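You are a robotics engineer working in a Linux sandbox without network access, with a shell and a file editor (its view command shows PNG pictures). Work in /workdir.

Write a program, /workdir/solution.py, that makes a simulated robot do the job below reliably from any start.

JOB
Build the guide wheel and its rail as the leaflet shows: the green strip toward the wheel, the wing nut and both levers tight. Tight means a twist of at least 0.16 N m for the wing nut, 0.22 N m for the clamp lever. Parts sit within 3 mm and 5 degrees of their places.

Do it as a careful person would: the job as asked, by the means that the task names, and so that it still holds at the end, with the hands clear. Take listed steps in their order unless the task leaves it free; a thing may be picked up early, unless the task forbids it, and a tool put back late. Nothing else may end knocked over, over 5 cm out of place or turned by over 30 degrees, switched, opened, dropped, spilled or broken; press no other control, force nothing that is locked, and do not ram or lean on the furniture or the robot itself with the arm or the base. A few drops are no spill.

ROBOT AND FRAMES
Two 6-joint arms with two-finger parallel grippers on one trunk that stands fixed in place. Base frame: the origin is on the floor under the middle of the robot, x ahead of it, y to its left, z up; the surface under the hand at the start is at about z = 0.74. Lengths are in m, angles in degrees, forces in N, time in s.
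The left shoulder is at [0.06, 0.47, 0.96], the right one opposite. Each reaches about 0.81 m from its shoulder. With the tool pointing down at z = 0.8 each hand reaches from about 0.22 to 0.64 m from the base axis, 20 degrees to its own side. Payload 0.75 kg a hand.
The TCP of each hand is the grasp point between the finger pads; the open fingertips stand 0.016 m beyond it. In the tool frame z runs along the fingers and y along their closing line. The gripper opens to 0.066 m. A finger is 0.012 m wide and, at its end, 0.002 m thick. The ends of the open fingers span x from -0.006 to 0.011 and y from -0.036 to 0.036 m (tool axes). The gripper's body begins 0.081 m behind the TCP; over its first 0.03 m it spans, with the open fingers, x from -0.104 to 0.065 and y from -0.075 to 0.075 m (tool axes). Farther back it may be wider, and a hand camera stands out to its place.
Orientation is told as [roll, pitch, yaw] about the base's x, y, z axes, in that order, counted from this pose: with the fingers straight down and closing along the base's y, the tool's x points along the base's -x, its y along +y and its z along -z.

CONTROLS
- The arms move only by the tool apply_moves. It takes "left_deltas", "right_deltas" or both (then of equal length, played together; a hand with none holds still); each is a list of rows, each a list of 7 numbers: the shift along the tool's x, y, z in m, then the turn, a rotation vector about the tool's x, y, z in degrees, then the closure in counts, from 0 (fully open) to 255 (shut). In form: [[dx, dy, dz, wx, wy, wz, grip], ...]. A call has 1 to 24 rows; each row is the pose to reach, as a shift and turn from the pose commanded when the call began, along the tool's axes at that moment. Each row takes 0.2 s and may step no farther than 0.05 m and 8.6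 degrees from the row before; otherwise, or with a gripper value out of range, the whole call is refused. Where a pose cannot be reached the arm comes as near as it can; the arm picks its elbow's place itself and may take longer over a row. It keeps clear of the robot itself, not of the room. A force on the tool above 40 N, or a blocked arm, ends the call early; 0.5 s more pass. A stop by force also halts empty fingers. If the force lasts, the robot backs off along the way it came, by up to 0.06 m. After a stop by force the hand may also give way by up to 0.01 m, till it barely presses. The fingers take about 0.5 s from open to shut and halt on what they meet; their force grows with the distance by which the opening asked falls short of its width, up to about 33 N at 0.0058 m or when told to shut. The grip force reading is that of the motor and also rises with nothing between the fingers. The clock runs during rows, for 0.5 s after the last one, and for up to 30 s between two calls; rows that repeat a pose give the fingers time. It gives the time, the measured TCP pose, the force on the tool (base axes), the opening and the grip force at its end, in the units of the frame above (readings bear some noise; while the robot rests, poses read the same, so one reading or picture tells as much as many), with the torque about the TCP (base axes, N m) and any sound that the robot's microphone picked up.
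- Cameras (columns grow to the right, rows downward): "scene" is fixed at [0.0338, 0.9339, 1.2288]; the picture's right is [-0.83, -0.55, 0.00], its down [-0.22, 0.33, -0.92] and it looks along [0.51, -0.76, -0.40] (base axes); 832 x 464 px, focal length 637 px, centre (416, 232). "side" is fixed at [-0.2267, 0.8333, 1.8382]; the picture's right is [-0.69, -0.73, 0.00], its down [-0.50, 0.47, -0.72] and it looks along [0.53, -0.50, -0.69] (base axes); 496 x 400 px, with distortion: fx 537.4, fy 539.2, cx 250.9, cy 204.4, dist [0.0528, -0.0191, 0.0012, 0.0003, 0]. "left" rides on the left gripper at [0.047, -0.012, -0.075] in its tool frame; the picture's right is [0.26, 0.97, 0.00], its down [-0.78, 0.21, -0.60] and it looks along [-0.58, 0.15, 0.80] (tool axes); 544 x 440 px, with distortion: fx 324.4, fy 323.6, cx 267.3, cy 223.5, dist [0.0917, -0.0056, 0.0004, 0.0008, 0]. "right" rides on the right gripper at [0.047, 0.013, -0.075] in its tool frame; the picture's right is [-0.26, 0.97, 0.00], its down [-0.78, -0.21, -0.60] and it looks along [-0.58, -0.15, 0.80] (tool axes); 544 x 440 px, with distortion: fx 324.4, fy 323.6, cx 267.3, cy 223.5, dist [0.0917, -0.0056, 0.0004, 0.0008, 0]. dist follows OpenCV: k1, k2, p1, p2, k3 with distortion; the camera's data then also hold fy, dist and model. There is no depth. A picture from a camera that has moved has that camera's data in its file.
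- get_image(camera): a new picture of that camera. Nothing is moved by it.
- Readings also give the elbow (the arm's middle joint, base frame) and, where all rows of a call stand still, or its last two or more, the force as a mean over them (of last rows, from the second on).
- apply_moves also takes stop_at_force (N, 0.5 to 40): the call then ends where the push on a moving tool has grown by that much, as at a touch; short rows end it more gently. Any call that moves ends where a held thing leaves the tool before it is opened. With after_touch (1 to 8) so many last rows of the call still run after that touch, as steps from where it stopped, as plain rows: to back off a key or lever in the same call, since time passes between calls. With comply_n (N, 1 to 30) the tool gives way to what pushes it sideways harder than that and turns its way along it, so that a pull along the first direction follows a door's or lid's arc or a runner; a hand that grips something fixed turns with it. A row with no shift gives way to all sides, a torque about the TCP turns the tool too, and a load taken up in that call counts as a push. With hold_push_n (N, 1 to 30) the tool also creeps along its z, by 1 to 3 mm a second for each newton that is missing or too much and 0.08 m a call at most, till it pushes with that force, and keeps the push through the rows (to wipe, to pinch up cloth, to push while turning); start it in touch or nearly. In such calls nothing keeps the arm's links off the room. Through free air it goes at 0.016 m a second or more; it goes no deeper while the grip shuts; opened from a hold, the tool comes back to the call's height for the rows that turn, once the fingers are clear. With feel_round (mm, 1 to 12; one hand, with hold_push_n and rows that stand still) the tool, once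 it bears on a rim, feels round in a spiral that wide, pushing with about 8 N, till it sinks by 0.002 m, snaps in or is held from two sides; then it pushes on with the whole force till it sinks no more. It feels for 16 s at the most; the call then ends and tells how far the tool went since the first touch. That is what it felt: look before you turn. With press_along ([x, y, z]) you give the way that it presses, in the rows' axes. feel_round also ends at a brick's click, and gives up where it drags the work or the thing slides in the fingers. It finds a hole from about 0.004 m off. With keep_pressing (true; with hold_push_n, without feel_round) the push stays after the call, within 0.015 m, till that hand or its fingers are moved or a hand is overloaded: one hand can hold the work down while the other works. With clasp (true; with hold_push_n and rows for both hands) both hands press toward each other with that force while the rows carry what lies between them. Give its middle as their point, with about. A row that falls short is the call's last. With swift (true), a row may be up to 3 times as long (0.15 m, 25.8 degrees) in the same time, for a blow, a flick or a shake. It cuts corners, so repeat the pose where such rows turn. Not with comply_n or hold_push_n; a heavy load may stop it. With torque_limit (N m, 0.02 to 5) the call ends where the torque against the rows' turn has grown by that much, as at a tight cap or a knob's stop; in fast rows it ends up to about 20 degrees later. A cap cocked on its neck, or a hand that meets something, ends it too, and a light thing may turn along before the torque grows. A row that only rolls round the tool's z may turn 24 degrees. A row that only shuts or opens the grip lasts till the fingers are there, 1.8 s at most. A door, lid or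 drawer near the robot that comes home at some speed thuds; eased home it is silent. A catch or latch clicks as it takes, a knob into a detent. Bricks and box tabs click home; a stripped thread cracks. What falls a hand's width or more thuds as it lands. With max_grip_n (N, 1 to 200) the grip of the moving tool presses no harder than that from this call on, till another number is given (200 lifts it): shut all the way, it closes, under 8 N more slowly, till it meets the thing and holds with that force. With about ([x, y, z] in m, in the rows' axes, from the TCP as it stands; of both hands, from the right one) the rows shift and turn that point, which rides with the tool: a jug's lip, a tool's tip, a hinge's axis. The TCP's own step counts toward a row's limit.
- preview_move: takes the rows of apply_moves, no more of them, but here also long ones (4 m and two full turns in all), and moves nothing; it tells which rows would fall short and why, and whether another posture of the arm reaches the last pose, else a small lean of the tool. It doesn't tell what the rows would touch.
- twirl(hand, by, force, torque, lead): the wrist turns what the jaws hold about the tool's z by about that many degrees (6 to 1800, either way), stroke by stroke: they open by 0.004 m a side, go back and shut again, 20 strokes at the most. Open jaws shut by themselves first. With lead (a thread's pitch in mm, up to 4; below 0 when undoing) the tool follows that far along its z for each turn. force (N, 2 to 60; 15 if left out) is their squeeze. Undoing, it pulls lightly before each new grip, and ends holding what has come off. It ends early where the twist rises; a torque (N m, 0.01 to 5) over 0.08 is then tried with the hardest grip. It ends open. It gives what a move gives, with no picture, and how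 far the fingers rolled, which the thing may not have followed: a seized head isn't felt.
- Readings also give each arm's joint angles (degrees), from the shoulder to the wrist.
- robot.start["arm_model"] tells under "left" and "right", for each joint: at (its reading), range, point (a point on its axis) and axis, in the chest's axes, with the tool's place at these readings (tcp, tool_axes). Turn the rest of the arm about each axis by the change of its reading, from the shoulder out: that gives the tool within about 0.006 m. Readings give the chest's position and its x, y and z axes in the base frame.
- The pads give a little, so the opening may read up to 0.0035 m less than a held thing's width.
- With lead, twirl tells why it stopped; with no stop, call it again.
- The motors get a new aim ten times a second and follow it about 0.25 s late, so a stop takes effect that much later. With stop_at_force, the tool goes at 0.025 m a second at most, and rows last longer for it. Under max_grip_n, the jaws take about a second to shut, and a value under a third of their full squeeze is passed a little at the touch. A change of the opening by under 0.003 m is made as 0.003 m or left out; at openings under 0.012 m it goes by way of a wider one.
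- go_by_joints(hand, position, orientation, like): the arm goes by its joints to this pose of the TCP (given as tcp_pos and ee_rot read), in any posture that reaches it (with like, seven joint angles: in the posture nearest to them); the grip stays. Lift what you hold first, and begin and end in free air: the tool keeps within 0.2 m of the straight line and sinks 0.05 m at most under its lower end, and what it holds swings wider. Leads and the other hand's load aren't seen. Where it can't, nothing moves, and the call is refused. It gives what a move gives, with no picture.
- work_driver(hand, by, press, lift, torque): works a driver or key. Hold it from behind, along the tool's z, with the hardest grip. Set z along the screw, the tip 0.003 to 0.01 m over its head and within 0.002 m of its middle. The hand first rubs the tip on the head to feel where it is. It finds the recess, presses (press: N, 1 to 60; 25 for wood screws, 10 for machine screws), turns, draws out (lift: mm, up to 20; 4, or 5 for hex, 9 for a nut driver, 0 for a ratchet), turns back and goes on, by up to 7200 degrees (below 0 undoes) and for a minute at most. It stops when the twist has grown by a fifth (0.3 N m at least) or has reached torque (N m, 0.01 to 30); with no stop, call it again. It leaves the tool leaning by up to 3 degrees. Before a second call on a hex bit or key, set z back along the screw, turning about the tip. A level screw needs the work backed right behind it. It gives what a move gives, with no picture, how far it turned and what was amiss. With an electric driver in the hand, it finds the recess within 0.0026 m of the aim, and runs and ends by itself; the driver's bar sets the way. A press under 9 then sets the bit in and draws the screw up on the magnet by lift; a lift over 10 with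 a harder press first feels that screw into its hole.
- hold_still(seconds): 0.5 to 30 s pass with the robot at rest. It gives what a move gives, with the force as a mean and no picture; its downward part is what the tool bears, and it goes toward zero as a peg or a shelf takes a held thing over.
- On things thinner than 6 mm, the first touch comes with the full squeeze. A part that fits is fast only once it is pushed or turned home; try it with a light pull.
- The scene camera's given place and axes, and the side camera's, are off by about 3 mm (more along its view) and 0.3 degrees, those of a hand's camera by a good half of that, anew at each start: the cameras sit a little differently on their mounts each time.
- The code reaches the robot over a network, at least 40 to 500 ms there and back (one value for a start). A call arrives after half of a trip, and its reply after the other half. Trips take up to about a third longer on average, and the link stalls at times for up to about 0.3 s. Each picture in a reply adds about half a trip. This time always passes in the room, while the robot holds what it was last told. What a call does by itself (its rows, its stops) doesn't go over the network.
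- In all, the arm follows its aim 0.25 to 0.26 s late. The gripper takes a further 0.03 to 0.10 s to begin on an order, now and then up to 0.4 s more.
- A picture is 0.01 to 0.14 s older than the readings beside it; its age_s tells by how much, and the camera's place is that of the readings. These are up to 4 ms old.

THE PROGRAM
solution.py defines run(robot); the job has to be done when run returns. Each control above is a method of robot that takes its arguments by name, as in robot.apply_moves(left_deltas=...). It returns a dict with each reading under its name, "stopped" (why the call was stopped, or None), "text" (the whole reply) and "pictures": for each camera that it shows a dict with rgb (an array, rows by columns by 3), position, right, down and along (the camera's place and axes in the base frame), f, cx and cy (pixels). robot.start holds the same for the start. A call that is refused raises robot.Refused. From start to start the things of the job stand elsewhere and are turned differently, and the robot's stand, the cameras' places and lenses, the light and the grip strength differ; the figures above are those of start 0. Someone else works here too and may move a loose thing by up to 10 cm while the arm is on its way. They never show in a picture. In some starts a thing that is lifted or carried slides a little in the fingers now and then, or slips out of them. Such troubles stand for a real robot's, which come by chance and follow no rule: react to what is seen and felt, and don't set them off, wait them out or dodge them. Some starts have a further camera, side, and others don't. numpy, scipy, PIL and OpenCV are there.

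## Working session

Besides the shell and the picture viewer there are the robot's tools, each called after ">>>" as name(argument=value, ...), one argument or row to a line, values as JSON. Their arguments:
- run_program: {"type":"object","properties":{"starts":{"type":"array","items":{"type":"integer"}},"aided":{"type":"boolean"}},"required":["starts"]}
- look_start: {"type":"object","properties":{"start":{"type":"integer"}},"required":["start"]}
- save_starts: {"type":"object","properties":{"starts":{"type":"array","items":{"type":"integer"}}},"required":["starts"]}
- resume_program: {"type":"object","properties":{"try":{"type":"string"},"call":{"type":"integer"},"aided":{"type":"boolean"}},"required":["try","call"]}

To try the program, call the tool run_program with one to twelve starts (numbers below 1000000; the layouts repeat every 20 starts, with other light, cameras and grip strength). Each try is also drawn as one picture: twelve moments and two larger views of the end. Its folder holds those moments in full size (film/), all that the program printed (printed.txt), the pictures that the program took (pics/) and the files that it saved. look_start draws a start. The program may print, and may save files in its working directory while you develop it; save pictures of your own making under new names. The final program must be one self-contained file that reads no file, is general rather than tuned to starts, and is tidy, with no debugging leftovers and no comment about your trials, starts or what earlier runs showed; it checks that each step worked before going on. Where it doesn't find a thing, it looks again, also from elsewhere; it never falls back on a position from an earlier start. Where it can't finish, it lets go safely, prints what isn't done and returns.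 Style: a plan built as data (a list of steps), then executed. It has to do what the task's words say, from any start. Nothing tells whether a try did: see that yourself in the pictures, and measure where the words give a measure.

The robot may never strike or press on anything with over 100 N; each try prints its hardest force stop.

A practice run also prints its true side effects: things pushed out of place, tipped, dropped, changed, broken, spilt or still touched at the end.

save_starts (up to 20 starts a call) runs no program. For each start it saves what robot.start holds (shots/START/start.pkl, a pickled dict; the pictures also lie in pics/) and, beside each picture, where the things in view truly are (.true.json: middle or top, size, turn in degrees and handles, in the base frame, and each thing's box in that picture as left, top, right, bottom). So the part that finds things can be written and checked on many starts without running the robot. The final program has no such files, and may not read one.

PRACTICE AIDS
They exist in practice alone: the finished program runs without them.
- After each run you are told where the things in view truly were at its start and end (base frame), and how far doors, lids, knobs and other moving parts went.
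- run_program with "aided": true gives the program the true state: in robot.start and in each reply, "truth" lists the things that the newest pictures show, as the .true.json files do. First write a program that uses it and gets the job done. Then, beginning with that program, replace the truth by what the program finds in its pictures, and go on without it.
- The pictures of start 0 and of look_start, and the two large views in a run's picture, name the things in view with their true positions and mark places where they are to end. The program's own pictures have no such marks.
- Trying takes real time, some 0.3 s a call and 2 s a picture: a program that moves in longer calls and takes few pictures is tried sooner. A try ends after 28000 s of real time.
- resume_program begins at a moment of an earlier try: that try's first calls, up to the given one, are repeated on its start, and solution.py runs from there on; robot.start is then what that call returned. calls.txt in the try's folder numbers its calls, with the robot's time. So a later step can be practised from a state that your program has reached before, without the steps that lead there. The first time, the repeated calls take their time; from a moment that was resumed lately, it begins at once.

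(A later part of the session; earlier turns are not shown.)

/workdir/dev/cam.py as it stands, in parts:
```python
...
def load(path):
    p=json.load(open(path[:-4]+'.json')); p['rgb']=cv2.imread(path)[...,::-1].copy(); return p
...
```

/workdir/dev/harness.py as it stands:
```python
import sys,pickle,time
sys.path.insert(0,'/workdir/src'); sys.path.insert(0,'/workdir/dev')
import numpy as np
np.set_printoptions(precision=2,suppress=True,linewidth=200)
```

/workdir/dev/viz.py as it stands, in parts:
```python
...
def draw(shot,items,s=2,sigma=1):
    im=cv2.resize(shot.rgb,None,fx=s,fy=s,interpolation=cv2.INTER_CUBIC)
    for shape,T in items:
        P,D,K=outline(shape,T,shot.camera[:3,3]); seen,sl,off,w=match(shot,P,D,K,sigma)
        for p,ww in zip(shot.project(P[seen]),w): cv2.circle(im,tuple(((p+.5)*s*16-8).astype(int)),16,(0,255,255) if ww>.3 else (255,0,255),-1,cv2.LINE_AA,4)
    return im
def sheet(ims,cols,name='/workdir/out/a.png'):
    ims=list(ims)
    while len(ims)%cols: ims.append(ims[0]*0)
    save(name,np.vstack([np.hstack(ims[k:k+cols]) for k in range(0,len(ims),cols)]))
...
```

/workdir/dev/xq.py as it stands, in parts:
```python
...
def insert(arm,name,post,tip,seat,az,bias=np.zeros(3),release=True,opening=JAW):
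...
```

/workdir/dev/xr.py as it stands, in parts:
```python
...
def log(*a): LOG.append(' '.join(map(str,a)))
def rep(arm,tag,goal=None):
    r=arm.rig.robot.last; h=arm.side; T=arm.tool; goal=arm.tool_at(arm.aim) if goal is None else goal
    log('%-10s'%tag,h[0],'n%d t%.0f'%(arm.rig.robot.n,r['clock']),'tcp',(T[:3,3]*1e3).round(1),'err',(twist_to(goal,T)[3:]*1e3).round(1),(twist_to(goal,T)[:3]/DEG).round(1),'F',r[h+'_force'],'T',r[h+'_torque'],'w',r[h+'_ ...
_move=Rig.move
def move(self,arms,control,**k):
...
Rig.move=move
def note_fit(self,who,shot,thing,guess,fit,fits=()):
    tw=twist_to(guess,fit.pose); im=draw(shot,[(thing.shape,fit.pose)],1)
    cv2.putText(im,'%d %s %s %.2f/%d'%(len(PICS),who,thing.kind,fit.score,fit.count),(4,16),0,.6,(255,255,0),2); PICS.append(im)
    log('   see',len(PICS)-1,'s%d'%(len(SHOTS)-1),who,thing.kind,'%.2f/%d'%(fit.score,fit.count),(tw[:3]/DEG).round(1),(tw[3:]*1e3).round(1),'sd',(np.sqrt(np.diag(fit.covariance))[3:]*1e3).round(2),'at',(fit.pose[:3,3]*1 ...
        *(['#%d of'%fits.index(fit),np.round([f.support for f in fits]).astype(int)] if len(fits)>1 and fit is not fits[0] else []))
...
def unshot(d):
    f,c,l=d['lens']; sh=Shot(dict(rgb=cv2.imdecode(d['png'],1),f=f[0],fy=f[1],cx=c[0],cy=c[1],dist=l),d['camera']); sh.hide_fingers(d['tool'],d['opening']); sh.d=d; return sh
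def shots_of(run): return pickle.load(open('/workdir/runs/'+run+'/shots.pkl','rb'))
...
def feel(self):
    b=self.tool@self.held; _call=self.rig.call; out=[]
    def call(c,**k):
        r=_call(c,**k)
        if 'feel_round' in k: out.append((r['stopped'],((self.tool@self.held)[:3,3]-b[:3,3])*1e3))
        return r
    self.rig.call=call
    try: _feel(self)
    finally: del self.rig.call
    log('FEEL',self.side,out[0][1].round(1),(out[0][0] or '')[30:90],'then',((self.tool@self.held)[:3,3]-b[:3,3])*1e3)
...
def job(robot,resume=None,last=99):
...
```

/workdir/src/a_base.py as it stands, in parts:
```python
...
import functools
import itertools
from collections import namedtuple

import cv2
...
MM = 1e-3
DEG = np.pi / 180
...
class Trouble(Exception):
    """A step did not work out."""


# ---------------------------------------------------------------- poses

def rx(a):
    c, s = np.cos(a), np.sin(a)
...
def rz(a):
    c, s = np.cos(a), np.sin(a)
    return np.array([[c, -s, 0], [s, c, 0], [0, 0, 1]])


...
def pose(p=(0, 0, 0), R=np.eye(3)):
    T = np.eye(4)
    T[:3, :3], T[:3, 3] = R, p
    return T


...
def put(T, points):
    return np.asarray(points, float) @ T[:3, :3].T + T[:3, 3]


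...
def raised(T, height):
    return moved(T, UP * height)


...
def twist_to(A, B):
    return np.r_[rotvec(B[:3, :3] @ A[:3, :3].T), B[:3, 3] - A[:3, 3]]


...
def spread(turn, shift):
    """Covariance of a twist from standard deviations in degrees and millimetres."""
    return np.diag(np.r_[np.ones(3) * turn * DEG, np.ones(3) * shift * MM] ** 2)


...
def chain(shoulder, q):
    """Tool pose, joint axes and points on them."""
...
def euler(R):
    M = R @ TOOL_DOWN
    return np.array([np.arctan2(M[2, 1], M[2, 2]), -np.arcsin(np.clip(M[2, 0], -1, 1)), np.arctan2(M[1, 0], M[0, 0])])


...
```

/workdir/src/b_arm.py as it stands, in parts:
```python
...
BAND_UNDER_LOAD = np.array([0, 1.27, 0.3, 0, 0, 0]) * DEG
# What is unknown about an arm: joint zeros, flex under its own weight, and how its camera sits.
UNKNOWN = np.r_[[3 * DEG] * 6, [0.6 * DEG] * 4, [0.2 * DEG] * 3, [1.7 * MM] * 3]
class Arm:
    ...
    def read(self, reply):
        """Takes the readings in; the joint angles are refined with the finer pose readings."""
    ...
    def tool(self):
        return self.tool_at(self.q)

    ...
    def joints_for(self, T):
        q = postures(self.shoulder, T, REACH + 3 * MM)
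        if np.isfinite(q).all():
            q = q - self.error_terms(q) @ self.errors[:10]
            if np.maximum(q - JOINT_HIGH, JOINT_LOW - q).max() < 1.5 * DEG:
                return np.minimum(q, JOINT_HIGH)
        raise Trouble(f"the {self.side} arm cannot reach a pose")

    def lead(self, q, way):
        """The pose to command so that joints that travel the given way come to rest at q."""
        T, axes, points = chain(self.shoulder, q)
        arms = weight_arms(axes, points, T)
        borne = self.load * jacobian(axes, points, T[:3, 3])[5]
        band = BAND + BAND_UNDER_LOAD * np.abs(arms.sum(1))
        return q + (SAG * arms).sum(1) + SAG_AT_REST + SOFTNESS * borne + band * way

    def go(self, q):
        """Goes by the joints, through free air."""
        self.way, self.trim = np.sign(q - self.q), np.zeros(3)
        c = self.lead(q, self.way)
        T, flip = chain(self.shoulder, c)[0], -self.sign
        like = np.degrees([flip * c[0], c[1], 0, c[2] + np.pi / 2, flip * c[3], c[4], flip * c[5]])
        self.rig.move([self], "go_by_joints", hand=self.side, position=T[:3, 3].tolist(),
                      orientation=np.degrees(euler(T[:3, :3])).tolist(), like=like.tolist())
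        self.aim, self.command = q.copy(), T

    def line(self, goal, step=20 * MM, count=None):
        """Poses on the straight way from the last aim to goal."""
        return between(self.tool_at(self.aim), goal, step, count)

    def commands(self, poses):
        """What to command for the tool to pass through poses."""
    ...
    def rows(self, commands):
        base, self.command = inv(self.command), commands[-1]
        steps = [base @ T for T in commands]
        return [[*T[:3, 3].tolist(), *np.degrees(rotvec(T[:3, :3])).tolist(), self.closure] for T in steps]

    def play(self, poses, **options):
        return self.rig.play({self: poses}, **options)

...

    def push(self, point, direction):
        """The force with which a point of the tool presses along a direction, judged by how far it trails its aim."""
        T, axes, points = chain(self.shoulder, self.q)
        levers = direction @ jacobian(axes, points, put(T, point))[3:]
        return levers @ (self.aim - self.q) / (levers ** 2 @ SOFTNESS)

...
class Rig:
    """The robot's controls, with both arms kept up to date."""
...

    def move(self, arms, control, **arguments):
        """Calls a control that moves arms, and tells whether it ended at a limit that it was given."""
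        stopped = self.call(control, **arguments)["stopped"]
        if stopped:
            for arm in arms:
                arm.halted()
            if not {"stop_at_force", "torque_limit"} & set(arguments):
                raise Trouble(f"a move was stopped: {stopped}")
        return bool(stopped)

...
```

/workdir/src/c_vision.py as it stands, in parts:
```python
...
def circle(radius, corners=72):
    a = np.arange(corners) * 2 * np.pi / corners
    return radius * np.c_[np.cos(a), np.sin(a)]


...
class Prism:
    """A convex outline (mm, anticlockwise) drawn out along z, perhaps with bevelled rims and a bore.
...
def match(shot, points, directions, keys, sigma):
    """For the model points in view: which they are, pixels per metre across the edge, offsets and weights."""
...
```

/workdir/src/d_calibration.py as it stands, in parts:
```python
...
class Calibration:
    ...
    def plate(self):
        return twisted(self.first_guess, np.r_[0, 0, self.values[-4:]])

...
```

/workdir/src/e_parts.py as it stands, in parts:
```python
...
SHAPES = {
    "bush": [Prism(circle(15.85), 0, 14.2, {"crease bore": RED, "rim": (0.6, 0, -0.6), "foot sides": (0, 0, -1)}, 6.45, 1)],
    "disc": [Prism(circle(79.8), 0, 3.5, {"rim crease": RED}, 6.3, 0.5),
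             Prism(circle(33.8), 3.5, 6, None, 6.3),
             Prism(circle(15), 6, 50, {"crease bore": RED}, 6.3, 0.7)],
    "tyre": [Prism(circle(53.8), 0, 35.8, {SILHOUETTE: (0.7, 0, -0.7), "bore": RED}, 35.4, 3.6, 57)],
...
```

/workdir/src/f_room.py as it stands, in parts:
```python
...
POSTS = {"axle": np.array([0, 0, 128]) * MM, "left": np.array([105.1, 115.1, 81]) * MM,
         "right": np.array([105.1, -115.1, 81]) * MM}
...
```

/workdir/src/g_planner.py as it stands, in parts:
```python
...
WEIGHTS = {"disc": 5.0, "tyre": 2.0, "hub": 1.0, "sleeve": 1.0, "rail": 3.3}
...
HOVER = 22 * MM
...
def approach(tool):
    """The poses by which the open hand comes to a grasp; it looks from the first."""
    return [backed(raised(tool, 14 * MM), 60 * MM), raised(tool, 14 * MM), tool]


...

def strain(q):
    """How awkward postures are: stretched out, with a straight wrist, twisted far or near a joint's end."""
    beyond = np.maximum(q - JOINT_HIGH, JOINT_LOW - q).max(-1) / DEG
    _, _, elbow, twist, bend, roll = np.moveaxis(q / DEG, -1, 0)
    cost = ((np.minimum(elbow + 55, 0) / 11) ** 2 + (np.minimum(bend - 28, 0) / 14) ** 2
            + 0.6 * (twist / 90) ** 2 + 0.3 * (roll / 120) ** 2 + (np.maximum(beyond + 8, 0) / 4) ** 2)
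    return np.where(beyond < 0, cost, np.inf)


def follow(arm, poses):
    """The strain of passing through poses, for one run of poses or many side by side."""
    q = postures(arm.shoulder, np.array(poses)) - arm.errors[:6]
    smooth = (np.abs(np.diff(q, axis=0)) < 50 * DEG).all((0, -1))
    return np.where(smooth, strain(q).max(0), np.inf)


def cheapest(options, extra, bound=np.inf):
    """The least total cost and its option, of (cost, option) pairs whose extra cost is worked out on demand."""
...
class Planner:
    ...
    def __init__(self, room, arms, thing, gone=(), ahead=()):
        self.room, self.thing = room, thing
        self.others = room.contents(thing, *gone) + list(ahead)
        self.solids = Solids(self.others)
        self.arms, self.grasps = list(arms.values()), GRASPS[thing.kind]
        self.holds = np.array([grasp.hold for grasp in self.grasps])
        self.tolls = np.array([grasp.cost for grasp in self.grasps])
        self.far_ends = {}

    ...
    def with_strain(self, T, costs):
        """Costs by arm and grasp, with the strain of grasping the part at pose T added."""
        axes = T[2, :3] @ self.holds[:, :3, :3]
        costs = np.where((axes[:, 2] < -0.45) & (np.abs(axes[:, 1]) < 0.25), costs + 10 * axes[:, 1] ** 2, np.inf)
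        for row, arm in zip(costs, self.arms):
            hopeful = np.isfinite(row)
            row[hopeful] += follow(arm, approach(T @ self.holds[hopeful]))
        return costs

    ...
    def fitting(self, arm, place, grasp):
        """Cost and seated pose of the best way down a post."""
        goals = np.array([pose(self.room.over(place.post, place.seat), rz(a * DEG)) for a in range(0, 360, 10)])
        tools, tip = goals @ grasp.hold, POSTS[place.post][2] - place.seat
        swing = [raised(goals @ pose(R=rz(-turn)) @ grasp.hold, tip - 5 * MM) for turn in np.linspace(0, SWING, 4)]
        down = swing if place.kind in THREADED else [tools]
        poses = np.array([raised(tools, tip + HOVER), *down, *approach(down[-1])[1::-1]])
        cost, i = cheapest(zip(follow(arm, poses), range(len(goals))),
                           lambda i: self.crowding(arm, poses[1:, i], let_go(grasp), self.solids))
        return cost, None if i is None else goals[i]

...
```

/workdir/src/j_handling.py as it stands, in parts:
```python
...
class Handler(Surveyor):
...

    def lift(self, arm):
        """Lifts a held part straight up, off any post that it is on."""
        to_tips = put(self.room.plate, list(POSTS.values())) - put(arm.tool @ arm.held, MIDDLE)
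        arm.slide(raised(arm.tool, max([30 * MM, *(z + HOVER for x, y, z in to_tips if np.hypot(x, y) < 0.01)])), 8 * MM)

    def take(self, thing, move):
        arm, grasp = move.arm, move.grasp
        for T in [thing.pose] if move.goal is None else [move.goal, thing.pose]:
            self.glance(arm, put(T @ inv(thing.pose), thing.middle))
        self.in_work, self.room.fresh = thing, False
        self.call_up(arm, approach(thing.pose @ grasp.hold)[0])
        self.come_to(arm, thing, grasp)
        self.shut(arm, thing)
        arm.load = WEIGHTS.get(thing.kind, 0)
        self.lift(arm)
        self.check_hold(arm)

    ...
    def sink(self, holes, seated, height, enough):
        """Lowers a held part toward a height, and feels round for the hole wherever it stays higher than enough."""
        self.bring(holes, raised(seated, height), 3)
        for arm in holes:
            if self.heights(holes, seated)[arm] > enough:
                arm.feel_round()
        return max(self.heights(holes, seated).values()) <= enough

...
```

```bash
cd /workdir; python3 - <<'E'
import re
def sub(path, old, new, count=1):
    s=open(path).read(); assert s.count(old)>=1,(path,old); open(path,'w').write(s.replace(old,new) if count==0 else s.replace(old,new,count))
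sub('src/a_base.py','import itertools\n','import itertools\nimport re\n')
sub('src/a_base.py','''    """A step did not work out."""
''','''    """A step did not work out."""


class Halt(Trouble):
    """A move was stopped by force."""
''')
s=open('src/b_arm.py').read()
a=s.index('    def go(self, q):'); b=s.index('    def line(self')
s=s[:a]+'''    def stretched(self, q):
        """Whether the arm is so far out that the friction of its joints may read as a force that stops it."""
        return q[2] < STRETCHED + STRETCHED_PER_LOAD * self.load

    def order(self, q):
        """Sends the arm to joint readings, and tells why it was stopped, if it was."""
        self.way, self.trim = np.sign(q - self.q), np.zeros(3)
        c = self.lead(q, self.way)
        T, flip = chain(self.shoulder, c)[0], -self.sign
        like = np.degrees([flip * c[0], c[1], 0, c[2] + np.pi / 2, flip * c[3], c[4], flip * c[5]])
        stopped = self.rig.call("go_by_joints", hand=self.side, position=T[:3, 3].tolist(),
                                orientation=np.degrees(euler(T[:3, :3])).tolist(), like=like.tolist())["stopped"]
        self.aim, self.command = (self.q.copy(), chain(self.shoulder, self.q)[0]) if stopped else (q.copy(), T)
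        return stopped

    def go(self, goal):
        """Goes by the joints through free air, in short stages while the arm is stretched."""
        way = np.linspace(self.aim, goal, int(np.abs(goal - self.aim)[1:3].max() / STAGE) + 2)
        short = [self.stretched(a) or self.stretched(b) for a, b in itertools.pairwise(way)]
        for q in way[1:][np.logical_or(short, [*short[1:], True])]:
            stopped = self.order(q)
            if stopped and self.stretched(self.q):
                # Friction reads least while shoulder and elbow both rise or both sink.
                higher = np.r_[q[0], np.minimum(q, self.q)[1:3] - 1.5 * DEG, q[3:]]
                stopped = self.order(higher) or self.order(q)
            if stopped:
                self.order(self.q)
                raise Halt(f"the {self.side} arm was stopped by force")

'''+s[b:]
a=s.index('    def play(self, poses, **options):'); b=s.index('    def push(self')
s=s[:a]+'''    def play(self, poses):
        self.rig.play({self: poses})

    def slide(self, goal, step=20 * MM):
        self.play(self.line(goal, step))

    def send(self, rows):
        if self.rig.send({self: rows}):
            raise Halt(f"the {self.side} hand was stopped by force")

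    def roll(self, angle, step=22 * DEG):
        """Turns the last joint alone."""
        count = int(abs(angle) / step) + 1
        self.command = self.command @ pose(R=rz(angle))
        self.aim[5] += angle
        self.send([[0, 0, 0, 0, 0, float(angle / DEG * (i + 1) / count), self.closure] for i in range(count)])

'''+s[b:]
a=s.index('    def move(self, arms, control')
s=s[:a]+'''    def send(self, rows):
        """Plays rows for one or both arms; if they are stopped, the arms stay there and the row's number is told."""
        stopped = self.call("apply_moves", **{arm.side + "_deltas": rows[arm] for arm in rows})["stopped"]
        if not stopped:
            return 0
        for arm in rows:
            arm.order(arm.q)
        return int((re.findall(r"row (\\d+)", stopped) or [1])[0])

    def play(self, paths):
        """Takes the tools of one or both arms through equally many poses."""
        done = 0
        while done < max(map(len, paths.values())):
            row = self.send({arm: arm.rows(arm.commands(path[done:done + 24])) for arm, path in paths.items()})
            done += row or 24
            if row and not any(arm.stretched(arm.q) for arm in paths):
                raise Halt("a move was stopped by force")
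            if row:
                for arm, path in paths.items():
                    arm.go(arm.joints_for(path[:done][-1]))
'''
s=s.replace('''# What is unknown about an arm''','''STRETCHED, STRETCHED_PER_LOAD, STAGE = -48 * DEG, 4 * DEG, 6 * DEG
# What is unknown about an arm''')
open('src/b_arm.py','w').write(s)

s=open('src/g_planner.py').read()
s=s.replace('def strain(q):','def strain(q, load):').replace('np.minimum(elbow + 55, 0) / 11','np.minimum(elbow + 55 - 4.5 * load, 0) / 11')
s=s.replace('def follow(arm, poses):','def follow(arm, poses, load=0):').replace('strain(q).max(0)','strain(q, load).max(0)')
s=s.replace('follow(arm, approach(T @ self.holds[hopeful]))','follow(arm, approach(T @ self.holds[hopeful]), self.load)')
s=s.replace('cheapest(zip(follow(arm, poses), range','cheapest(zip(follow(arm, poses, self.load), range')
s=s.replace('self.room, self.thing = room, thing\n','self.room, self.thing, self.load = room, thing, WEIGHTS.get(thing.kind, 0)\n')
open('src/g_planner.py','w').write(s)

s=open('src/j_handling.py').read()
a=s.index('    def lift(self, arm):'); b=s.index('    def take(self')
s=s[:a]+'''    def lift(self, arm):
        """Lifts a held part straight up till it is clear of the bench and of any post that it is on."""
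        T = arm.tool @ arm.held
        to_tips = put(self.room.plate, list(POSTS.values())) - T[:3, 3]
        rise = max([self.room.plate[2, 3] + 30 * MM - put(T, arm.thing.skin)[:, 2].min(),
                    *(z + HOVER for x, y, z in to_tips if np.hypot(x, y) < 0.01)])
        if rise > 3 * MM:
            arm.slide(raised(arm.tool, rise), 8 * MM)

'''+s[b:]
open('src/j_handling.py','w').write(s)

s=open('dev/xr.py').read()
a=s.index('_move=Rig.move'); b=s.index('def note_fit')
s=s[:a]+'''_call=Rig.call
def call(self,control,**k):
    who=sys._getframe(1); names=[]
    while who and len(names)<8: names.append(who.f_code.co_name); who=who.f_back
    tag=next((n for n in names if n not in('play','slide','send','creep','go','bring','order','call')),'')
    r=_call(self,control,**k)
    if control=='go_by_joints':
        a=self.arms[k['hand']]; log('go',tag,a.side[0],'n%d'%self.robot.n,(a.q/DEG).round(),np.round(k['position'],3),'|F| %.0f'%np.linalg.norm(a.force),'STOP '+r['stopped'][:90] if r['stopped'] else '',*sounds(r))
    elif control=='apply_moves' and 'feel_round' not in k:
        for a in self.arms.values():
            if a.side+'_deltas' in k:
                rep(a,tag)
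                if a.thing: LOG[-1]+=' part %s'%((a.tool@a.held)[:3,3]*1e3-[0,0,740]).round(1)
    elif control!='get_image' and sounds(r): log('SOUND',control,*sounds(r))
    return r
Rig.call=call
def sounds(r): return ['SOUND '+l[:100] for l in r['text'].split('\\n') if 'sound' in l or 'heard' in l]
'''+s[b:]
s=s.replace("""r['stopped'] or '',*[l for l in r['text'].split('\\n') if 'sound' in l or 'heard' in l])""","""'STOP '+r['stopped'][:90] if r['stopped'] else '',*sounds(r))""")
s=s.replace("""    b=self.tool@self.held; _call=self.rig.call; out=[]""","""    b=self.tool@self.held; _call=self.rig.call; out=[]""")
open('dev/xr.py','w').write(s)
E
grep -n "options\|\.roll(" src/*.py | grep -v "np.roll" | head -20
cat > solution.py <<'E'
import sys; sys.path.insert(0,'/workdir/dev')
from xr import *
def run(robot): job(robot)
E
cd dev; cat pt.py | head -60
```

```text
src/g_planner.py:89:def cheapest(options, extra, bound=np.inf):
src/g_planner.py:92:    for cost, option in sorted(options, key=lambda pair: pair[0]):
src/g_planner.py:185:        takings, best, options = self.takings(np.inf), (bound, None), []
src/g_planner.py:190:                options.append((there.min() + later.min(), len(options), T, there, later))
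src/g_planner.py:191:        for tried, (rough, _, T, there, later) in enumerate(sorted(options)):
src/i_survey.py:68:        skin, solids, options = hand_skin(arm.side, JAW), Solids(self.room.contents()), []
src/i_survey.py:73:            options.append((follow(arm, [T]) + more / 3, T))
src/i_survey.py:74:        T = cheapest(options, lambda T: 0 if self.room.clearance(skin, T, solids, PASSING) >= PASSING else np.inf)[1]
src/i_survey.py:131:            options = [(merit, *self.confirm(shots, thing, guess)) for merit, guess in self.likely_poses(shots, thing)]
src/i_survey.py:132:            merit, score, T = max(options, key=lambda option: option[0] * option[1])
src/l_screws.py:68:            arm.roll(FORK_START + (azimuth - yaw_of(nut.pose) - FORK_START) % np.pi)
src/l_screws.py:73:                arm.roll(min(step, rest + FORK_END - arm.aim[5]))
src/l_screws.py:75:            arm.roll(-15 * DEG)
src/l_screws.py:77:            arm.roll(rest - arm.aim[5])
"offline walk through the plan with true poses"
from xr import *
from viz import Fake
from cam import start
def world(i):
    st=start(i); c=Dry.__new__(Dry); c.rig=Rig(Fake(st)); c.arms=c.rig.arms; c.in_work=None; sh=Shot(st['pictures']['scene']); ax=pickle.load(open('/workdir/dev/axles.pkl','rb'))[i]
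    ax=np.round((ax-[.03,.04])/.05)*.05+[.03,.04]
    try: L=pickle.load(open(f'/tmp/leaf{i}.pkl','rb'))
    except OSError: L=leaflet_guess(sh,plate_guess(sh)[1])[1]; pickle.dump(L,open(f'/tmp/leaf{i}.pkl','wb'))
    c.room=room=Room(pose([*ax,BENCH]),L); room.missing=[]; c.o=[]
    for k,ts in truth(i).items():
        for t in ts:
            if k=='leaflet': continue
            T=pose([*t['centre'][:2],BENCH],rz(t['yaw']*DEG))
            if k=='lever' and t['centre'][2]>.755: T=T@pose([-.023,.0215,0.001])@LYING@pose(R=rz(9*DEG))
            elif k=='lever': T=T@pose([-.023,.0215,0])@LYING
            if k=='rail': T=T@pose([0,.0043,0],rz(np.pi))
            room.things.append(Thing(k,T))
    return c
class Dry(Fitter):
    def note_plan(s,p,c,m): s.o.append('%s %.1f'%(p.kind[:3],c))
    def take(s,thing,move): move.arm.thing=thing; move.arm.grasp=move.grasp; s.o.append(move.arm.side[0]+'%d'%np.degrees(np.arccos(-(thing.pose@move.grasp.hold)[2,2])))
    def lay(s,arm,goal): arm.thing.pose=goal; s.o.append('%s>(%.0f,%.0f)'%(arm.thing.kind[:3],*put(inv(s.room.plate),arm.thing.middle)[:2]*100))
    def do(s,step):
        a=step.action.__name__
        if a in('thread','start_thread'):
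            p=step.places[0]; t=s.fetch(p).thing; t.pose=pose(s.room.over(p.post,p.seat)); t.place=p
            if t.kind=='lever':
                cr=[s.best_crank(s.arms[p.post],t,k*CRANK_STEP) for k in range(18)]; s.o.append('crank r%.0f d%.0f'%(min(c.radius for c in cr)*1e3,min(c.depth for c in cr)*1e3))
        elif a=='clear_way': s.clear_way()
        elif a=='fit_rail':
            r,=s.room.loose('rail'); g,goal=s.ready_rail(r); s.o.append('roll %.0f'%(tilt_of(goal)/DEG)); r.pose=s.room.plate@RAIL_SEATED; r.place=step.places[0]
        else: return
        s.o.append('|')
if __name__=='__main__':
  for i in map(int,sys.argv[1:]):
    c=world(i); t0=time.time()
    try:
        for step in PLAN: c.do(step)
    except Trouble as e: c.o.append('!!!! %s'%e)
    print(i,*c.o,'%.0fs'%(time.time()-t0),flush=True)
```

>>> run_program(
  starts=[3,4,9,12],
)

```text
start 3: the program ran to its end; ended at 1269 s after 1094 calls; force stops 0; side effects: none; picture: runs/040_start3/film.png
truly, at the start (base frame, m): bronze bush middle [0.424, -0.431, 0.747], turned -119.0 degrees; wheel disc middle [0.386, 0.396, 0.765], turned -142.0 degrees; wheel tyre middle [0.515, 0.199, 0.758], turned -84.0 degrees; wheel hub middle [0.37, 0.136, 0.759], turned 86.0 degrees; ball bearing middle [0.609, -0.485, 0.748], turned -104.0 degrees; black spacer middle [0.723, 0.282, 0.746], turned -68.0 degrees; guide rail middle [0.397, -0.136, 0.748], turned -92.0 degrees; post sleeve middle [0.34, 0.009, 0.761], turned 96.0 degrees; post sleeve middle [0.335, -0.314, 0.761], turned -66.0 degrees; wing nut middle [0.594, 0.45, 0.752], turned 103.0 degrees; clamp lever middle [0.52, -0.259, 0.752], turned -166.0 degrees; clamp lever middle [0.51, -0.392, 0.752],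 turned -60.0 degrees
truly, at the end (base frame, m): bronze bush middle [0.48, -0.06, 0.771], turned -166.0 degrees; wheel disc middle [0.48, -0.06, 0.803], turned 66.0 degrees; wheel tyre middle [0.515, 0.199, 0.758], turned -84.0 degrees; wheel hub middle [0.37, 0.136, 0.759], turned 86.0 degrees; ball bearing middle [0.609, -0.485, 0.748], turned -104.0 degrees; black spacer middle [0.723, 0.282, 0.746], turned -68.0 degrees; guide rail middle [0.397, -0.136, 0.748], turned -92.0 degrees; post sleeve middle [0.34, 0.009, 0.761], turned 96.0 degrees; post sleeve middle [0.335, -0.314, 0.761], turned -66.0 degrees; wing nut middle [0.594, 0.45, 0.752], turned 103.0 degrees; clamp lever middle [0.52, -0.259, 0.752], turned -166.0 degrees; clamp lever middle [0.51, -0.392, 0.752], turned -60.0 degrees
put the disc on the axle: the disc is not seen on its post
put the disc on the axle: no disc is found
put the disc on the axle: no disc is found
put the disc on the axle: no disc is found
put the disc on the axle: no disc is found
put the disc on the axle: no disc is found
NOT DONE from 3 put the disc on the axle

start 4: the program ran to its end; ended at 1313 s after 1039 calls; force stops 0; side effects: none; picture: runs/040_start4/film.png
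truly, at the start (base frame, m): bronze bush middle [0.663, -0.509, 0.747], turned 120.0 degrees; wheel disc middle [0.365, 0.197, 0.765], turned 33.0 degrees; wheel tyre middle [0.558, 0.136, 0.758], turned -104.0 degrees; wheel hub middle [0.718, 0.281, 0.759], turned 83.0 degrees; ball bearing middle [0.315, -0.367, 0.748], turned 113.0 degrees; black spacer middle [0.256, 0.368, 0.746], turned 164.0 degrees; guide rail middle [0.473, -0.304, 0.748], turned 0.0 degrees; post sleeve middle [0.511, -0.523, 0.761], turned 166.0 degrees; post sleeve middle [0.363, -0.452, 0.761], turned 105.0 degrees; wing nut middle [0.316, 0.443, 0.752], turned -51.0 degrees; clamp lever middle [0.39, -0.563, 0.752], turned -15.0 degrees; clamp lever middle [0.478, -0.378, 0.752], turned -11.0 degrees; leaflet middle [0.773, -0.167, 0.873], turned -83.0 degrees
truly, at the end (base frame, m): bronze bush middle [0.43, -0.109, 0.771], turned -142.0 degrees; wheel disc middle [0.43, -0.11, 0.803], turned 123.0 degrees; wheel tyre middle [0.558, 0.136, 0.758], turned -104.0 degrees; wheel hub middle [0.718, 0.281, 0.759], turned 83.0 degrees; ball bearing middle [0.315, -0.367, 0.748], turned 113.0 degrees; black spacer middle [0.256, 0.368, 0.746], turned 164.0 degrees; guide rail middle [0.473, -0.304, 0.748], turned 0.0 degrees; post sleeve middle [0.511, -0.523, 0.761], turned 166.0 degrees; post sleeve middle [0.363, -0.452, 0.761], turned 105.0 degrees; wing nut middle [0.316, 0.443, 0.752], turned -51.0 degrees; clamp lever middle [0.39, -0.563, 0.752], turned -15.0 degrees; clamp lever middle [0.478, -0.378, 0.752], turned -11.0 degrees
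put the disc on the axle: the disc is not seen on its post
put the disc on the axle: no disc is found
put the disc on the axle: no disc is found
put the disc on the axle: no disc is found
put the disc on the axle: no disc is found
put the disc on the axle: no disc is found
NOT DONE from 3 put the disc on the axle

start 9: the program ran to its end; ended at 1226 s after 1058 calls; force stops 0; side effects: none; picture: runs/040_start9/film.png
truly, at the start (base frame, m): bronze bush middle [0.386, -0.363, 0.747], turned -75.0 degrees; wheel disc middle [0.334, 0.302, 0.765], turned 146.0 degrees; wheel tyre middle [0.632, 0.203, 0.758], turned 98.0 degrees; wheel hub middle [0.558, 0.407, 0.759], turned 177.0 degrees; ball bearing middle [0.57, -0.487, 0.748], turned 46.0 degrees; black spacer middle [0.375, 0.466, 0.746], turned -76.0 degrees; guide rail middle [0.452, -0.2, 0.748], turned -9.0 degrees; post sleeve middle [0.642, -0.155, 0.761], turned -46.0 degrees; post sleeve middle [0.35, -0.292, 0.761], turned -67.0 degrees; wing nut middle [0.306, 0.449, 0.752], turned 0.0 degrees; clamp lever middle [0.312, -0.098, 0.752], turned 34.0 degrees; clamp lever middle [0.371, -0.473, 0.752], turned -44.0 degrees
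truly, at the end (base frame, m): bronze bush middle [0.43, -0.01, 0.771], turned 55.0 degrees; wheel disc middle [0.43, -0.01, 0.803], turned 48.0 degrees; wheel tyre middle [0.632, 0.203, 0.758], turned 98.0 degrees; wheel hub middle [0.558, 0.407, 0.759], turned 177.0 degrees; ball bearing middle [0.57, -0.487, 0.748], turned 46.0 degrees; black spacer middle [0.375, 0.466, 0.746], turned -76.0 degrees; guide rail middle [0.452, -0.2, 0.748], turned -9.0 degrees; post sleeve middle [0.642, -0.155, 0.761], turned -46.0 degrees; post sleeve middle [0.35, -0.292, 0.761], turned -67.0 degrees; wing nut middle [0.306, 0.449, 0.752], turned 0.0 degrees; clamp lever middle [0.312, -0.098, 0.752], turned 34.0 degrees; clamp lever middle [0.371, -0.473, 0.752], turned -44.0 degrees
put the disc on the axle: the disc is not seen on its post
put the disc on the axle: no disc is found
put the disc on the axle: no disc is found
put the disc on the axle: no disc is found
put the disc on the axle: no disc is found
put the disc on the axle: no disc is found
NOT DONE from 3 put the disc on the axle

start 12: the program ran to its end; ended at 1240 s after 1020 calls; force stops 0; side effects: none; picture: runs/040_start12/film.png
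truly, at the start (base frame, m): bronze bush middle [0.311, -0.014, 0.747], turned -96.0 degrees; wheel disc middle [0.32, 0.31, 0.765], turned -90.0 degrees; wheel tyre middle [0.561, 0.269, 0.758], turned -114.0 degrees; wheel hub middle [0.338, 0.487, 0.759], turned 11.0 degrees; ball bearing middle [0.39, -0.378, 0.748], turned -111.0 degrees; black spacer middle [0.453, 0.369, 0.746], turned 114.0 degrees; guide rail middle [0.455, -0.156, 0.748], turned 0.0 degrees; post sleeve middle [0.616, -0.093, 0.761], turned 95.0 degrees; post sleeve middle [0.663, -0.376, 0.761], turned 21.0 degrees; wing nut middle [0.592, 0.403, 0.752], turned 110.0 degrees; clamp lever middle [0.461, -0.251, 0.752], turned 130.0 degrees; clamp lever middle [0.344, -0.264, 0.752], turned -92.0 degrees
truly, at the end (base frame, m): bronze bush middle [0.43, 0.04, 0.771], turned -74.0 degrees; wheel disc middle [0.43, 0.04, 0.803], turned -19.0 degrees; wheel tyre middle [0.561, 0.269, 0.758], turned -114.0 degrees; wheel hub middle [0.338, 0.487, 0.759], turned 11.0 degrees; ball bearing middle [0.39, -0.378, 0.748], turned -111.0 degrees; black spacer middle [0.453, 0.369, 0.746], turned 114.0 degrees; guide rail middle [0.455, -0.156, 0.748], turned 0.0 degrees; post sleeve middle [0.616, -0.093, 0.761], turned 95.0 degrees; post sleeve middle [0.663, -0.376, 0.761], turned 21.0 degrees; wing nut middle [0.592, 0.403, 0.752], turned 110.0 degrees; clamp lever middle [0.461, -0.251, 0.752], turned 130.0 degrees; clamp lever middle [0.344, -0.264, 0.752], turned -92.0 degrees
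put the disc on the axle: the disc is not seen on its post
put the disc on the axle: no disc is found
put the disc on the axle: no disc is found
put the disc on the axle: no disc is found
put the disc on the axle: no disc is found
put the disc on the axle: no disc is found
NOT DONE from 3 put the disc on the axle
```

```bash
cd /workdir; for s in 3 4 9 12; do ls -l --time-style=full-iso runs/040_start$s/log.txt | cut -c30-70; dev/lg 040_start$s | grep -n "post \|glance\|STOP\|SOUND" | head -8; done; cat dev/pics.py; cat dev/viz.py | head -30
```

```text
9 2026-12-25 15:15:28.756051626 +0000 run
149: see 4 s42 post bush 0.72/75 [-0. 0.1 -1.5] [0.4 0.1 -0.4] sd [0.26 0.34 0.48] at [480. -60.8 762.7] yaw -52
155: glance s43 1 0.00
193: see 9 s48 post disc 0.08/109 [-0. -0.1 2.] [-0.4 0.1 -0.7] sd [0.58 0.58 0.55] at [479.2 -60.8 776.5] yaw -148
194:TROUBLE n246 put the disc on the axle the disc is not seen on its post < check_post:48 thread:220 attempt:47
3 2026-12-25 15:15:10.001216467 +0000 run
139: see 4 s42 post bush 0.61/65 [-0.1 0. -0.3] [0.2 1.2 -0.9] sd [0.16 0.43 0.52] at [424.5 -108.6 763.5] yaw 99
146: glance s43 1 0.00
188: see 9 s48 post disc 0.11/106 [-0.1 -0. -1.] [-0.4 0.4 -0.5] sd [0.47 0.68 0.44] at [423.8 -109.4 777.9] yaw 89
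189:TROUBLE n241 put the disc on the axle the disc is not seen on its post < check_post:48 thread:220 attempt:47
0 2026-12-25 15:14:33.529038672 +0000 run
132: see 4 s42 post bush 0.70/71 [-0. 0.1 -4.1] [0.1 -0.2 -0.6] sd [0.37 0.24 0.53] at [434.2 -9. 762.6] yaw 126
138: glance s43 1 0.04
172: see 9 s48 post disc 0.12/120 [0. -0. 0.9] [0.1 -0. -0.4] sd [0.38 0.47 0.53] at [434.2 -8.8 776.8] yaw -99
173:TROUBLE n225 put the disc on the axle the disc is not seen on its post < check_post:48 thread:220 attempt:47
4 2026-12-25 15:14:31.052704215 +0000 run
134: see 4 s42 post bush 0.64/74 [0. 0. 5.2] [-0.2 -0. -0.3] sd [0.25 0.33 0.49] at [435.1 37.7 763.5] yaw 35
139: glance s43 1 0.20
172: see 9 s48 post disc 0.17/120 [0.1 -0. 3.8] [0.1 -0.5 -0.6] sd [0.31 0.32 0.37] at [435.4 37.2 777.3] yaw 74
173:TROUBLE n225 put the disc on the axle the disc is not seen on its post < check_post:48 thread:220 attempt:47
import sys,pickle,cv2,numpy as np
from viz import sheet
P=pickle.load(open('/workdir/runs/'+sys.argv[1]+'/pics.pkl','rb')); a=sys.argv[2:]
P=[p if p.ndim==3 else cv2.imdecode(p,1) for p in P]
cols=int(a[0]); sc=float(a[1]); idx=[j for x in a[2:] for j in (range(int(x.split('-')[0]),min(int(x.split('-')[1])+1,len(P))) if '-' in x else [int(x)])] or range(len(P))
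sheet([cv2.resize(P[i],None,fx=sc,fy=sc,interpolation=cv2.INTER_AREA if sc<1 else cv2.INTER_CUBIC) for i in idx],cols)
from harness import *
from c_vision import *
import glob,os,json
from cam import load,save
def draw(shot,items,s=2,sigma=1):
    im=cv2.resize(shot.rgb,None,fx=s,fy=s,interpolation=cv2.INTER_CUBIC)
    for shape,T in items:
        P,D,K=outline(shape,T,shot.camera[:3,3]); seen,sl,off,w=match(shot,P,D,K,sigma)
        for p,ww in zip(shot.project(P[seen]),w): cv2.circle(im,tuple(((p+.5)*s*16-8).astype(int)),16,(0,255,255) if ww>.3 else (255,0,255),-1,cv2.LINE_AA,4)
    return im
def sheet(ims,cols,name='/workdir/out/a.png'):
    ims=list(ims)
    while len(ims)%cols: ims.append(ims[0]*0)
    save(name,np.vstack([np.hstack(ims[k:k+cols]) for k in range(0,len(ims),cols)]))
def picfiles(run): return [f for f in sorted(glob.glob(f'/workdir/runs/{run}/pics/*.png'),key=lambda x:int(os.path.basename(x).split('_')[0])) if not os.path.basename(f).startswith('000_')]
class Fake:
    Refused=Exception
    def __init__(s,start): s.start=start
```

```bash
cd /workdir/dev; ls -l --time-style=full-iso ../solution.py | cut -c30-70; python3 - <<'E'
import pickle,cv2
from viz import sheet
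ims=[]
for s in (3,4,9):
    P=pickle.load(open('/workdir/runs/040_start%d/pics.pkl'%s,'rb')); ims+=[cv2.imdecode(P[i],1) for i in (4,8,9)]
sheet(ims,3)
E
```

```text
026-12-25 14:46:37.926484293 +0000 ../sol
```

View /workdir/out/a.png

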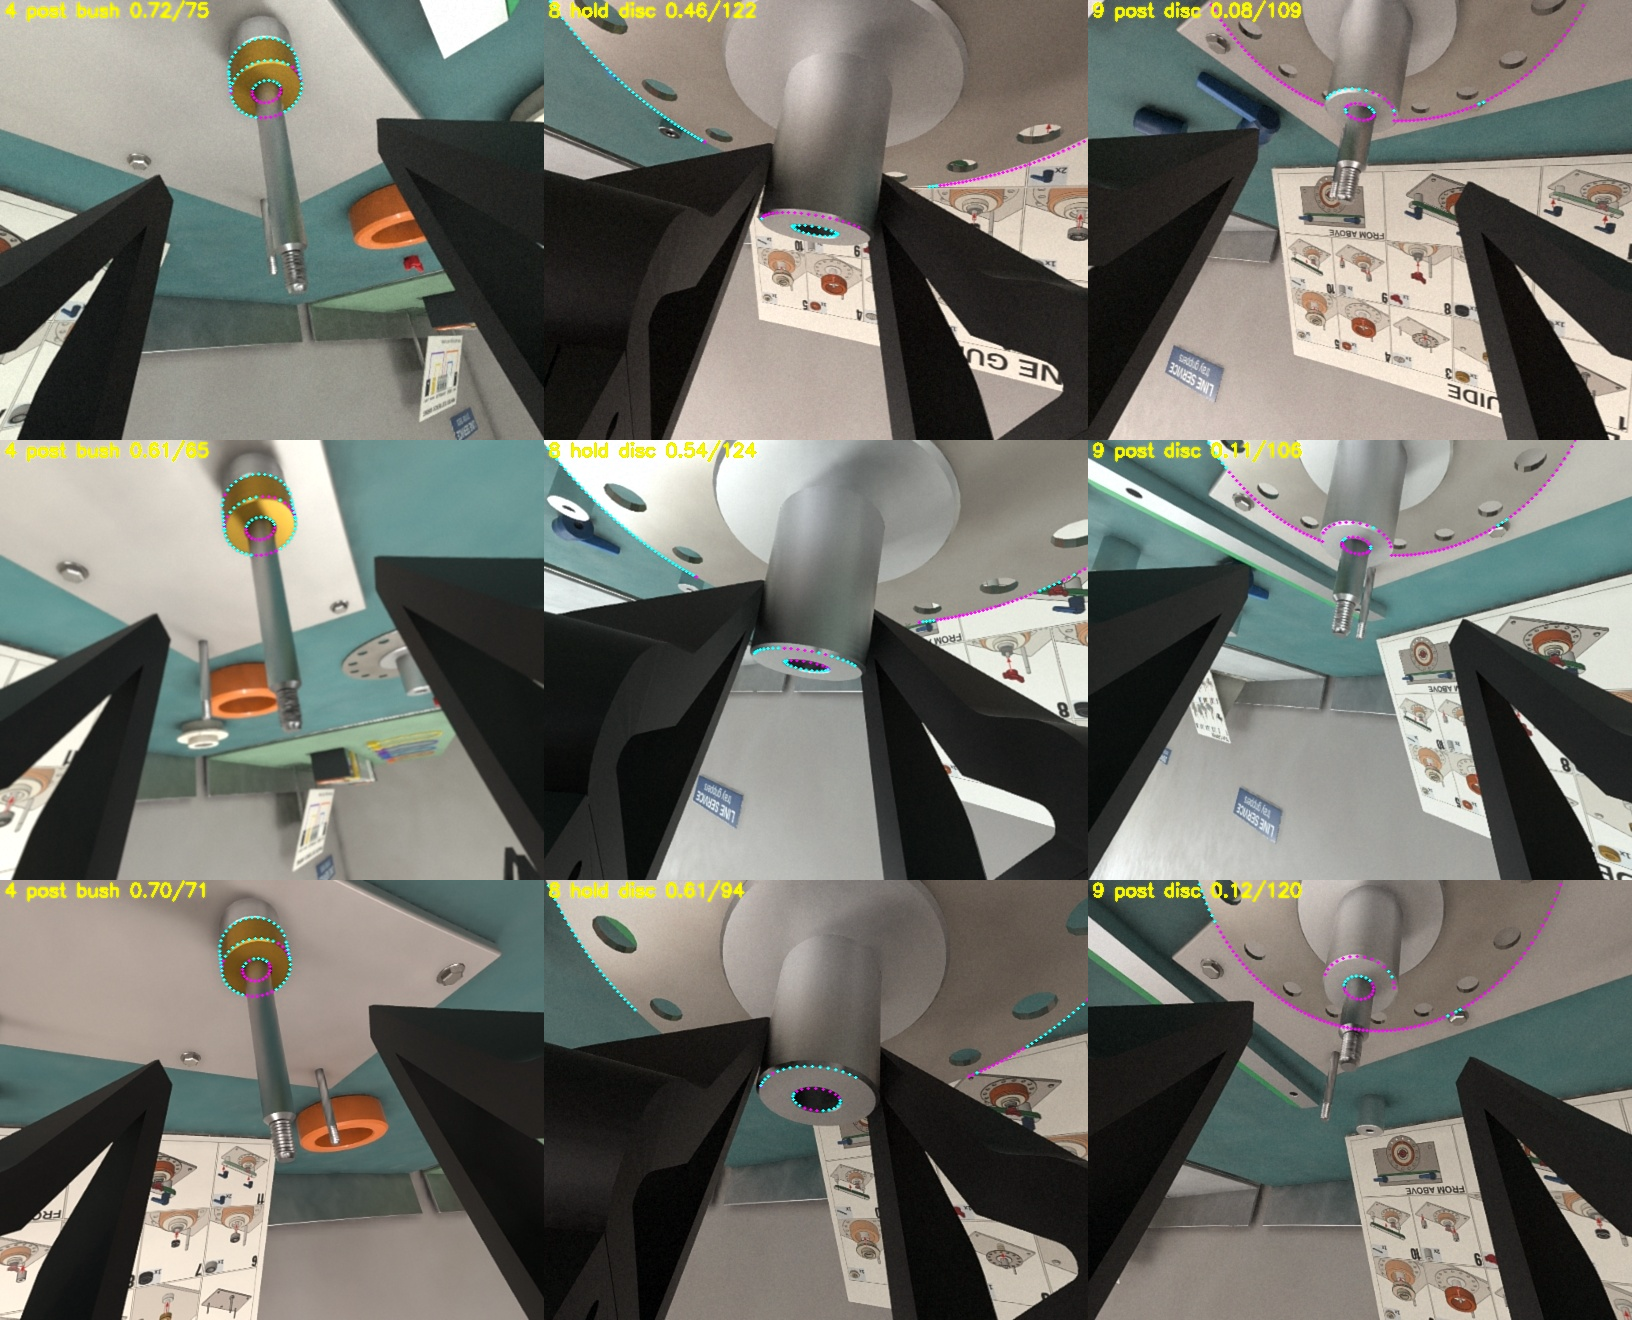

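```bash
cd /workdir; python3 - <<'E'
s=open('src/e_parts.py').read()
s=s.replace('''    "disc": [Prism(circle(79.8), 0, 3.5, {"rim crease": RED}, 6.3, 0.5),
             Prism(circle(33.8), 3.5, 6, None, 6.3),
             Prism(circle(15), 6, 50, {"crease bore": RED}, 6.3, 0.7)],''','''    "disc": [Prism(circle(79.8), 0, 3.5, {"rim crease": ANY}, 6.3, 0.5),
             Prism(circle(33.8), 3.5, 6, {"rim": ANY}, 6.3),
             Prism(circle(15), 6, 50, {"rim crease sides": ANY, "bore": RED}, 6.3, 0.7)],''')
open('src/e_parts.py','w').write(s)
E
cd dev; cat > ev.py <<'E'
"ev.py RUN kind [who] : refit saved shots with the present shapes, from the logged poses"
from xr import *
import re
def cases(run):
    S=shots_of(run)
    for l in open('/workdir/runs/%s/log.txt'%run):
        m=re.match(r'\s+see (\d+) s(\d+) (\w+) (\w+) (\S+) .* at \[(.*?)\] yaw (\S+)',l)
        if m: yield S[int(m[2])],m[3],m[4],m[5],np.array(m[6].split(),float)*MM,float(m[7])*DEG,int(m[2])
if __name__=='__main__':
    kinds=sys.argv[1].split(','); whos=sys.argv[2].split(','); ims=[]
    for run in sys.argv[3:]:
        for d,who,kind,old,p,yaw,i in cases(run):
            if kind not in kinds and kinds!=['all'] or who not in whos: continue
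            sh=unshot(d); things=[(k,T) for k,T,_ in d['things']]
            me=min([t for t in things if t[0]==kind],key=lambda t:np.linalg.norm(t[1][:3,3]-p))
            others=[(FIXTURES,d['plate'])]+[(SHAPES[k],T) for k,T in things if T is not me[1]]
            if who=='hold': g=d['tool']@d['held']; ax=np.kron(np.eye(2),d['tool'][:3,:3]); doubt=ax@spread([1,3,1],[2,.7,2])@ax.T; se=6
            elif who=='post': g=pose(p,rz(yaw)); doubt=spread([.3,.3,20],[1,1,3]); se=8
            else: g=me[1]; doubt=spread(4 if kind=='lever' else [.3,.3,5],[4,4,1.5]); se=10
            f=Fit(sh,SHAPES[kind],g,doubt,se,others)
            alt=[Fit(sh,SHAPES[kind],raised(g,h*MM),doubt,se,others) for h in (-14,14)] if who=='post' else []
            print(run,i,who,kind,old,'-> %.2f/%d'%(f.score,f.count),((f.pose[:3,3]-p)*1e3).round(1),*['%.2f(%.0f)'%(a.score,(a.pose[2,3]-p[2])*1e3) for a in alt])
            im=draw(sh,[(SHAPES[kind],f.pose)],1); cv2.putText(im,'%s %d %s %.2f'%(run[4:],i,who,f.score),(4,16),0,.6,(255,255,0),2); ims.append(im)
    sheet(ims[:12],4 if len(ims)>6 else 3)
E
python3 ev.py disc post,hold,lying 040_start{3,4,9,12}
```

```text
040_start3 44 lying disc 0.82/116 -> 0.70/195 [-0.   0.1  0.1]
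040_start3 45 lying disc 0.68/145 -> 0.59/268 [ 0.4 -0.9  0.5]
040_start3 46 hold disc 0.74/124 -> 0.61/234 [ 0.3 -1.1  0.3]
040_start3 47 hold disc 0.46/122 -> 0.61/235 [ 0.6 -0.7 -0.3]
040_start3 48 post disc 0.08/109 -> 0.53/183 [0.5 0.3 0.3] 0.13(-12) 0.13(15)
040_start4 44 lying disc 0.79/116 -> 0.68/195 [-0.1 -0.1  0.1]
040_start4 45 lying disc 0.77/145 -> 0.56/267 [0.8 0.7 0.6]
040_start4 46 hold disc 0.75/123 -> 0.55/237 [1.2 0.8 0.5]
040_start4 47 hold disc 0.54/124 -> 0.54/237 [-0.9  1.2  0.4]
040_start4 48 post disc 0.11/106 -> 0.53/177 [-0.1 -0.   0.3] 0.08(-11) 0.11(13)
040_start9 44 lying disc 0.87/134 -> 0.73/213 [ 0.1 -0.1  0.1]
040_start9 45 lying disc 0.77/122 -> 0.58/239 [-0.1 -0.1  0.2]
040_start9 46 hold disc 0.69/96 -> 0.57/189 [-0.3 -0.5  0.3]
040_start9 47 hold disc 0.61/94 -> 0.50/191 [-0.5  0.5  0.3]
040_start9 48 post disc 0.12/120 -> 0.60/194 [-0.1  0.4  0.6] 0.16(-11) 0.08(12)
040_start12 44 lying disc 0.77/133 -> 0.72/213 [0.1 0.1 0.2]
040_start12 45 lying disc 0.65/117 -> 0.59/234 [0.1 0.6 0.5]
040_start12 46 hold disc 0.59/91 -> 0.56/190 [0.3 0.8 0.5]
040_start12 47 hold disc 0.57/90 -> 0.54/189 [-0.7  0.7  0.5]
040_start12 48 post disc 0.17/120 -> 0.64/194 [-0.3  0.6  0.7] 0.11(-12) 0.10(12)
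```

```bash
cd /workdir/dev; python3 - <<'E'
from ev import *
ims=[]
for run,idx in (('040_start4',(46,47)),('040_start9',(45,47))):
    for d,who,kind,old,p,yaw,i in cases(run):
        if i in idx:
            sh=unshot(d); g=d['tool']@d['held'] if who=='hold' else [T for k,T,_ in d['things'] if k=='disc'][0]; ax=np.kron(np.eye(2),d['tool'][:3,:3])
            f=Fit(sh,SHAPES[kind],g,ax@spread([1,3,1],[2,.7,2])@ax.T,6); print(twist_to(g,f.pose)*np.r_[[57.3]*3,[1e3]*3])
            ims.append(draw(sh,[(SHAPES[kind],f.pose)],2)[:620,200:1000])
sheet(ims,2)
E
```

```text
[ 0.26 -0.38 -0.09  0.88  0.22  0.26]
[ 0.16  0.07 -0.08 -0.89  1.21  0.34]
[-0.23  0.16 -0.15  0.01  0.26 -0.28]
[ 0.27  0.15 -0.14 -0.63  0.62  0.24]
```

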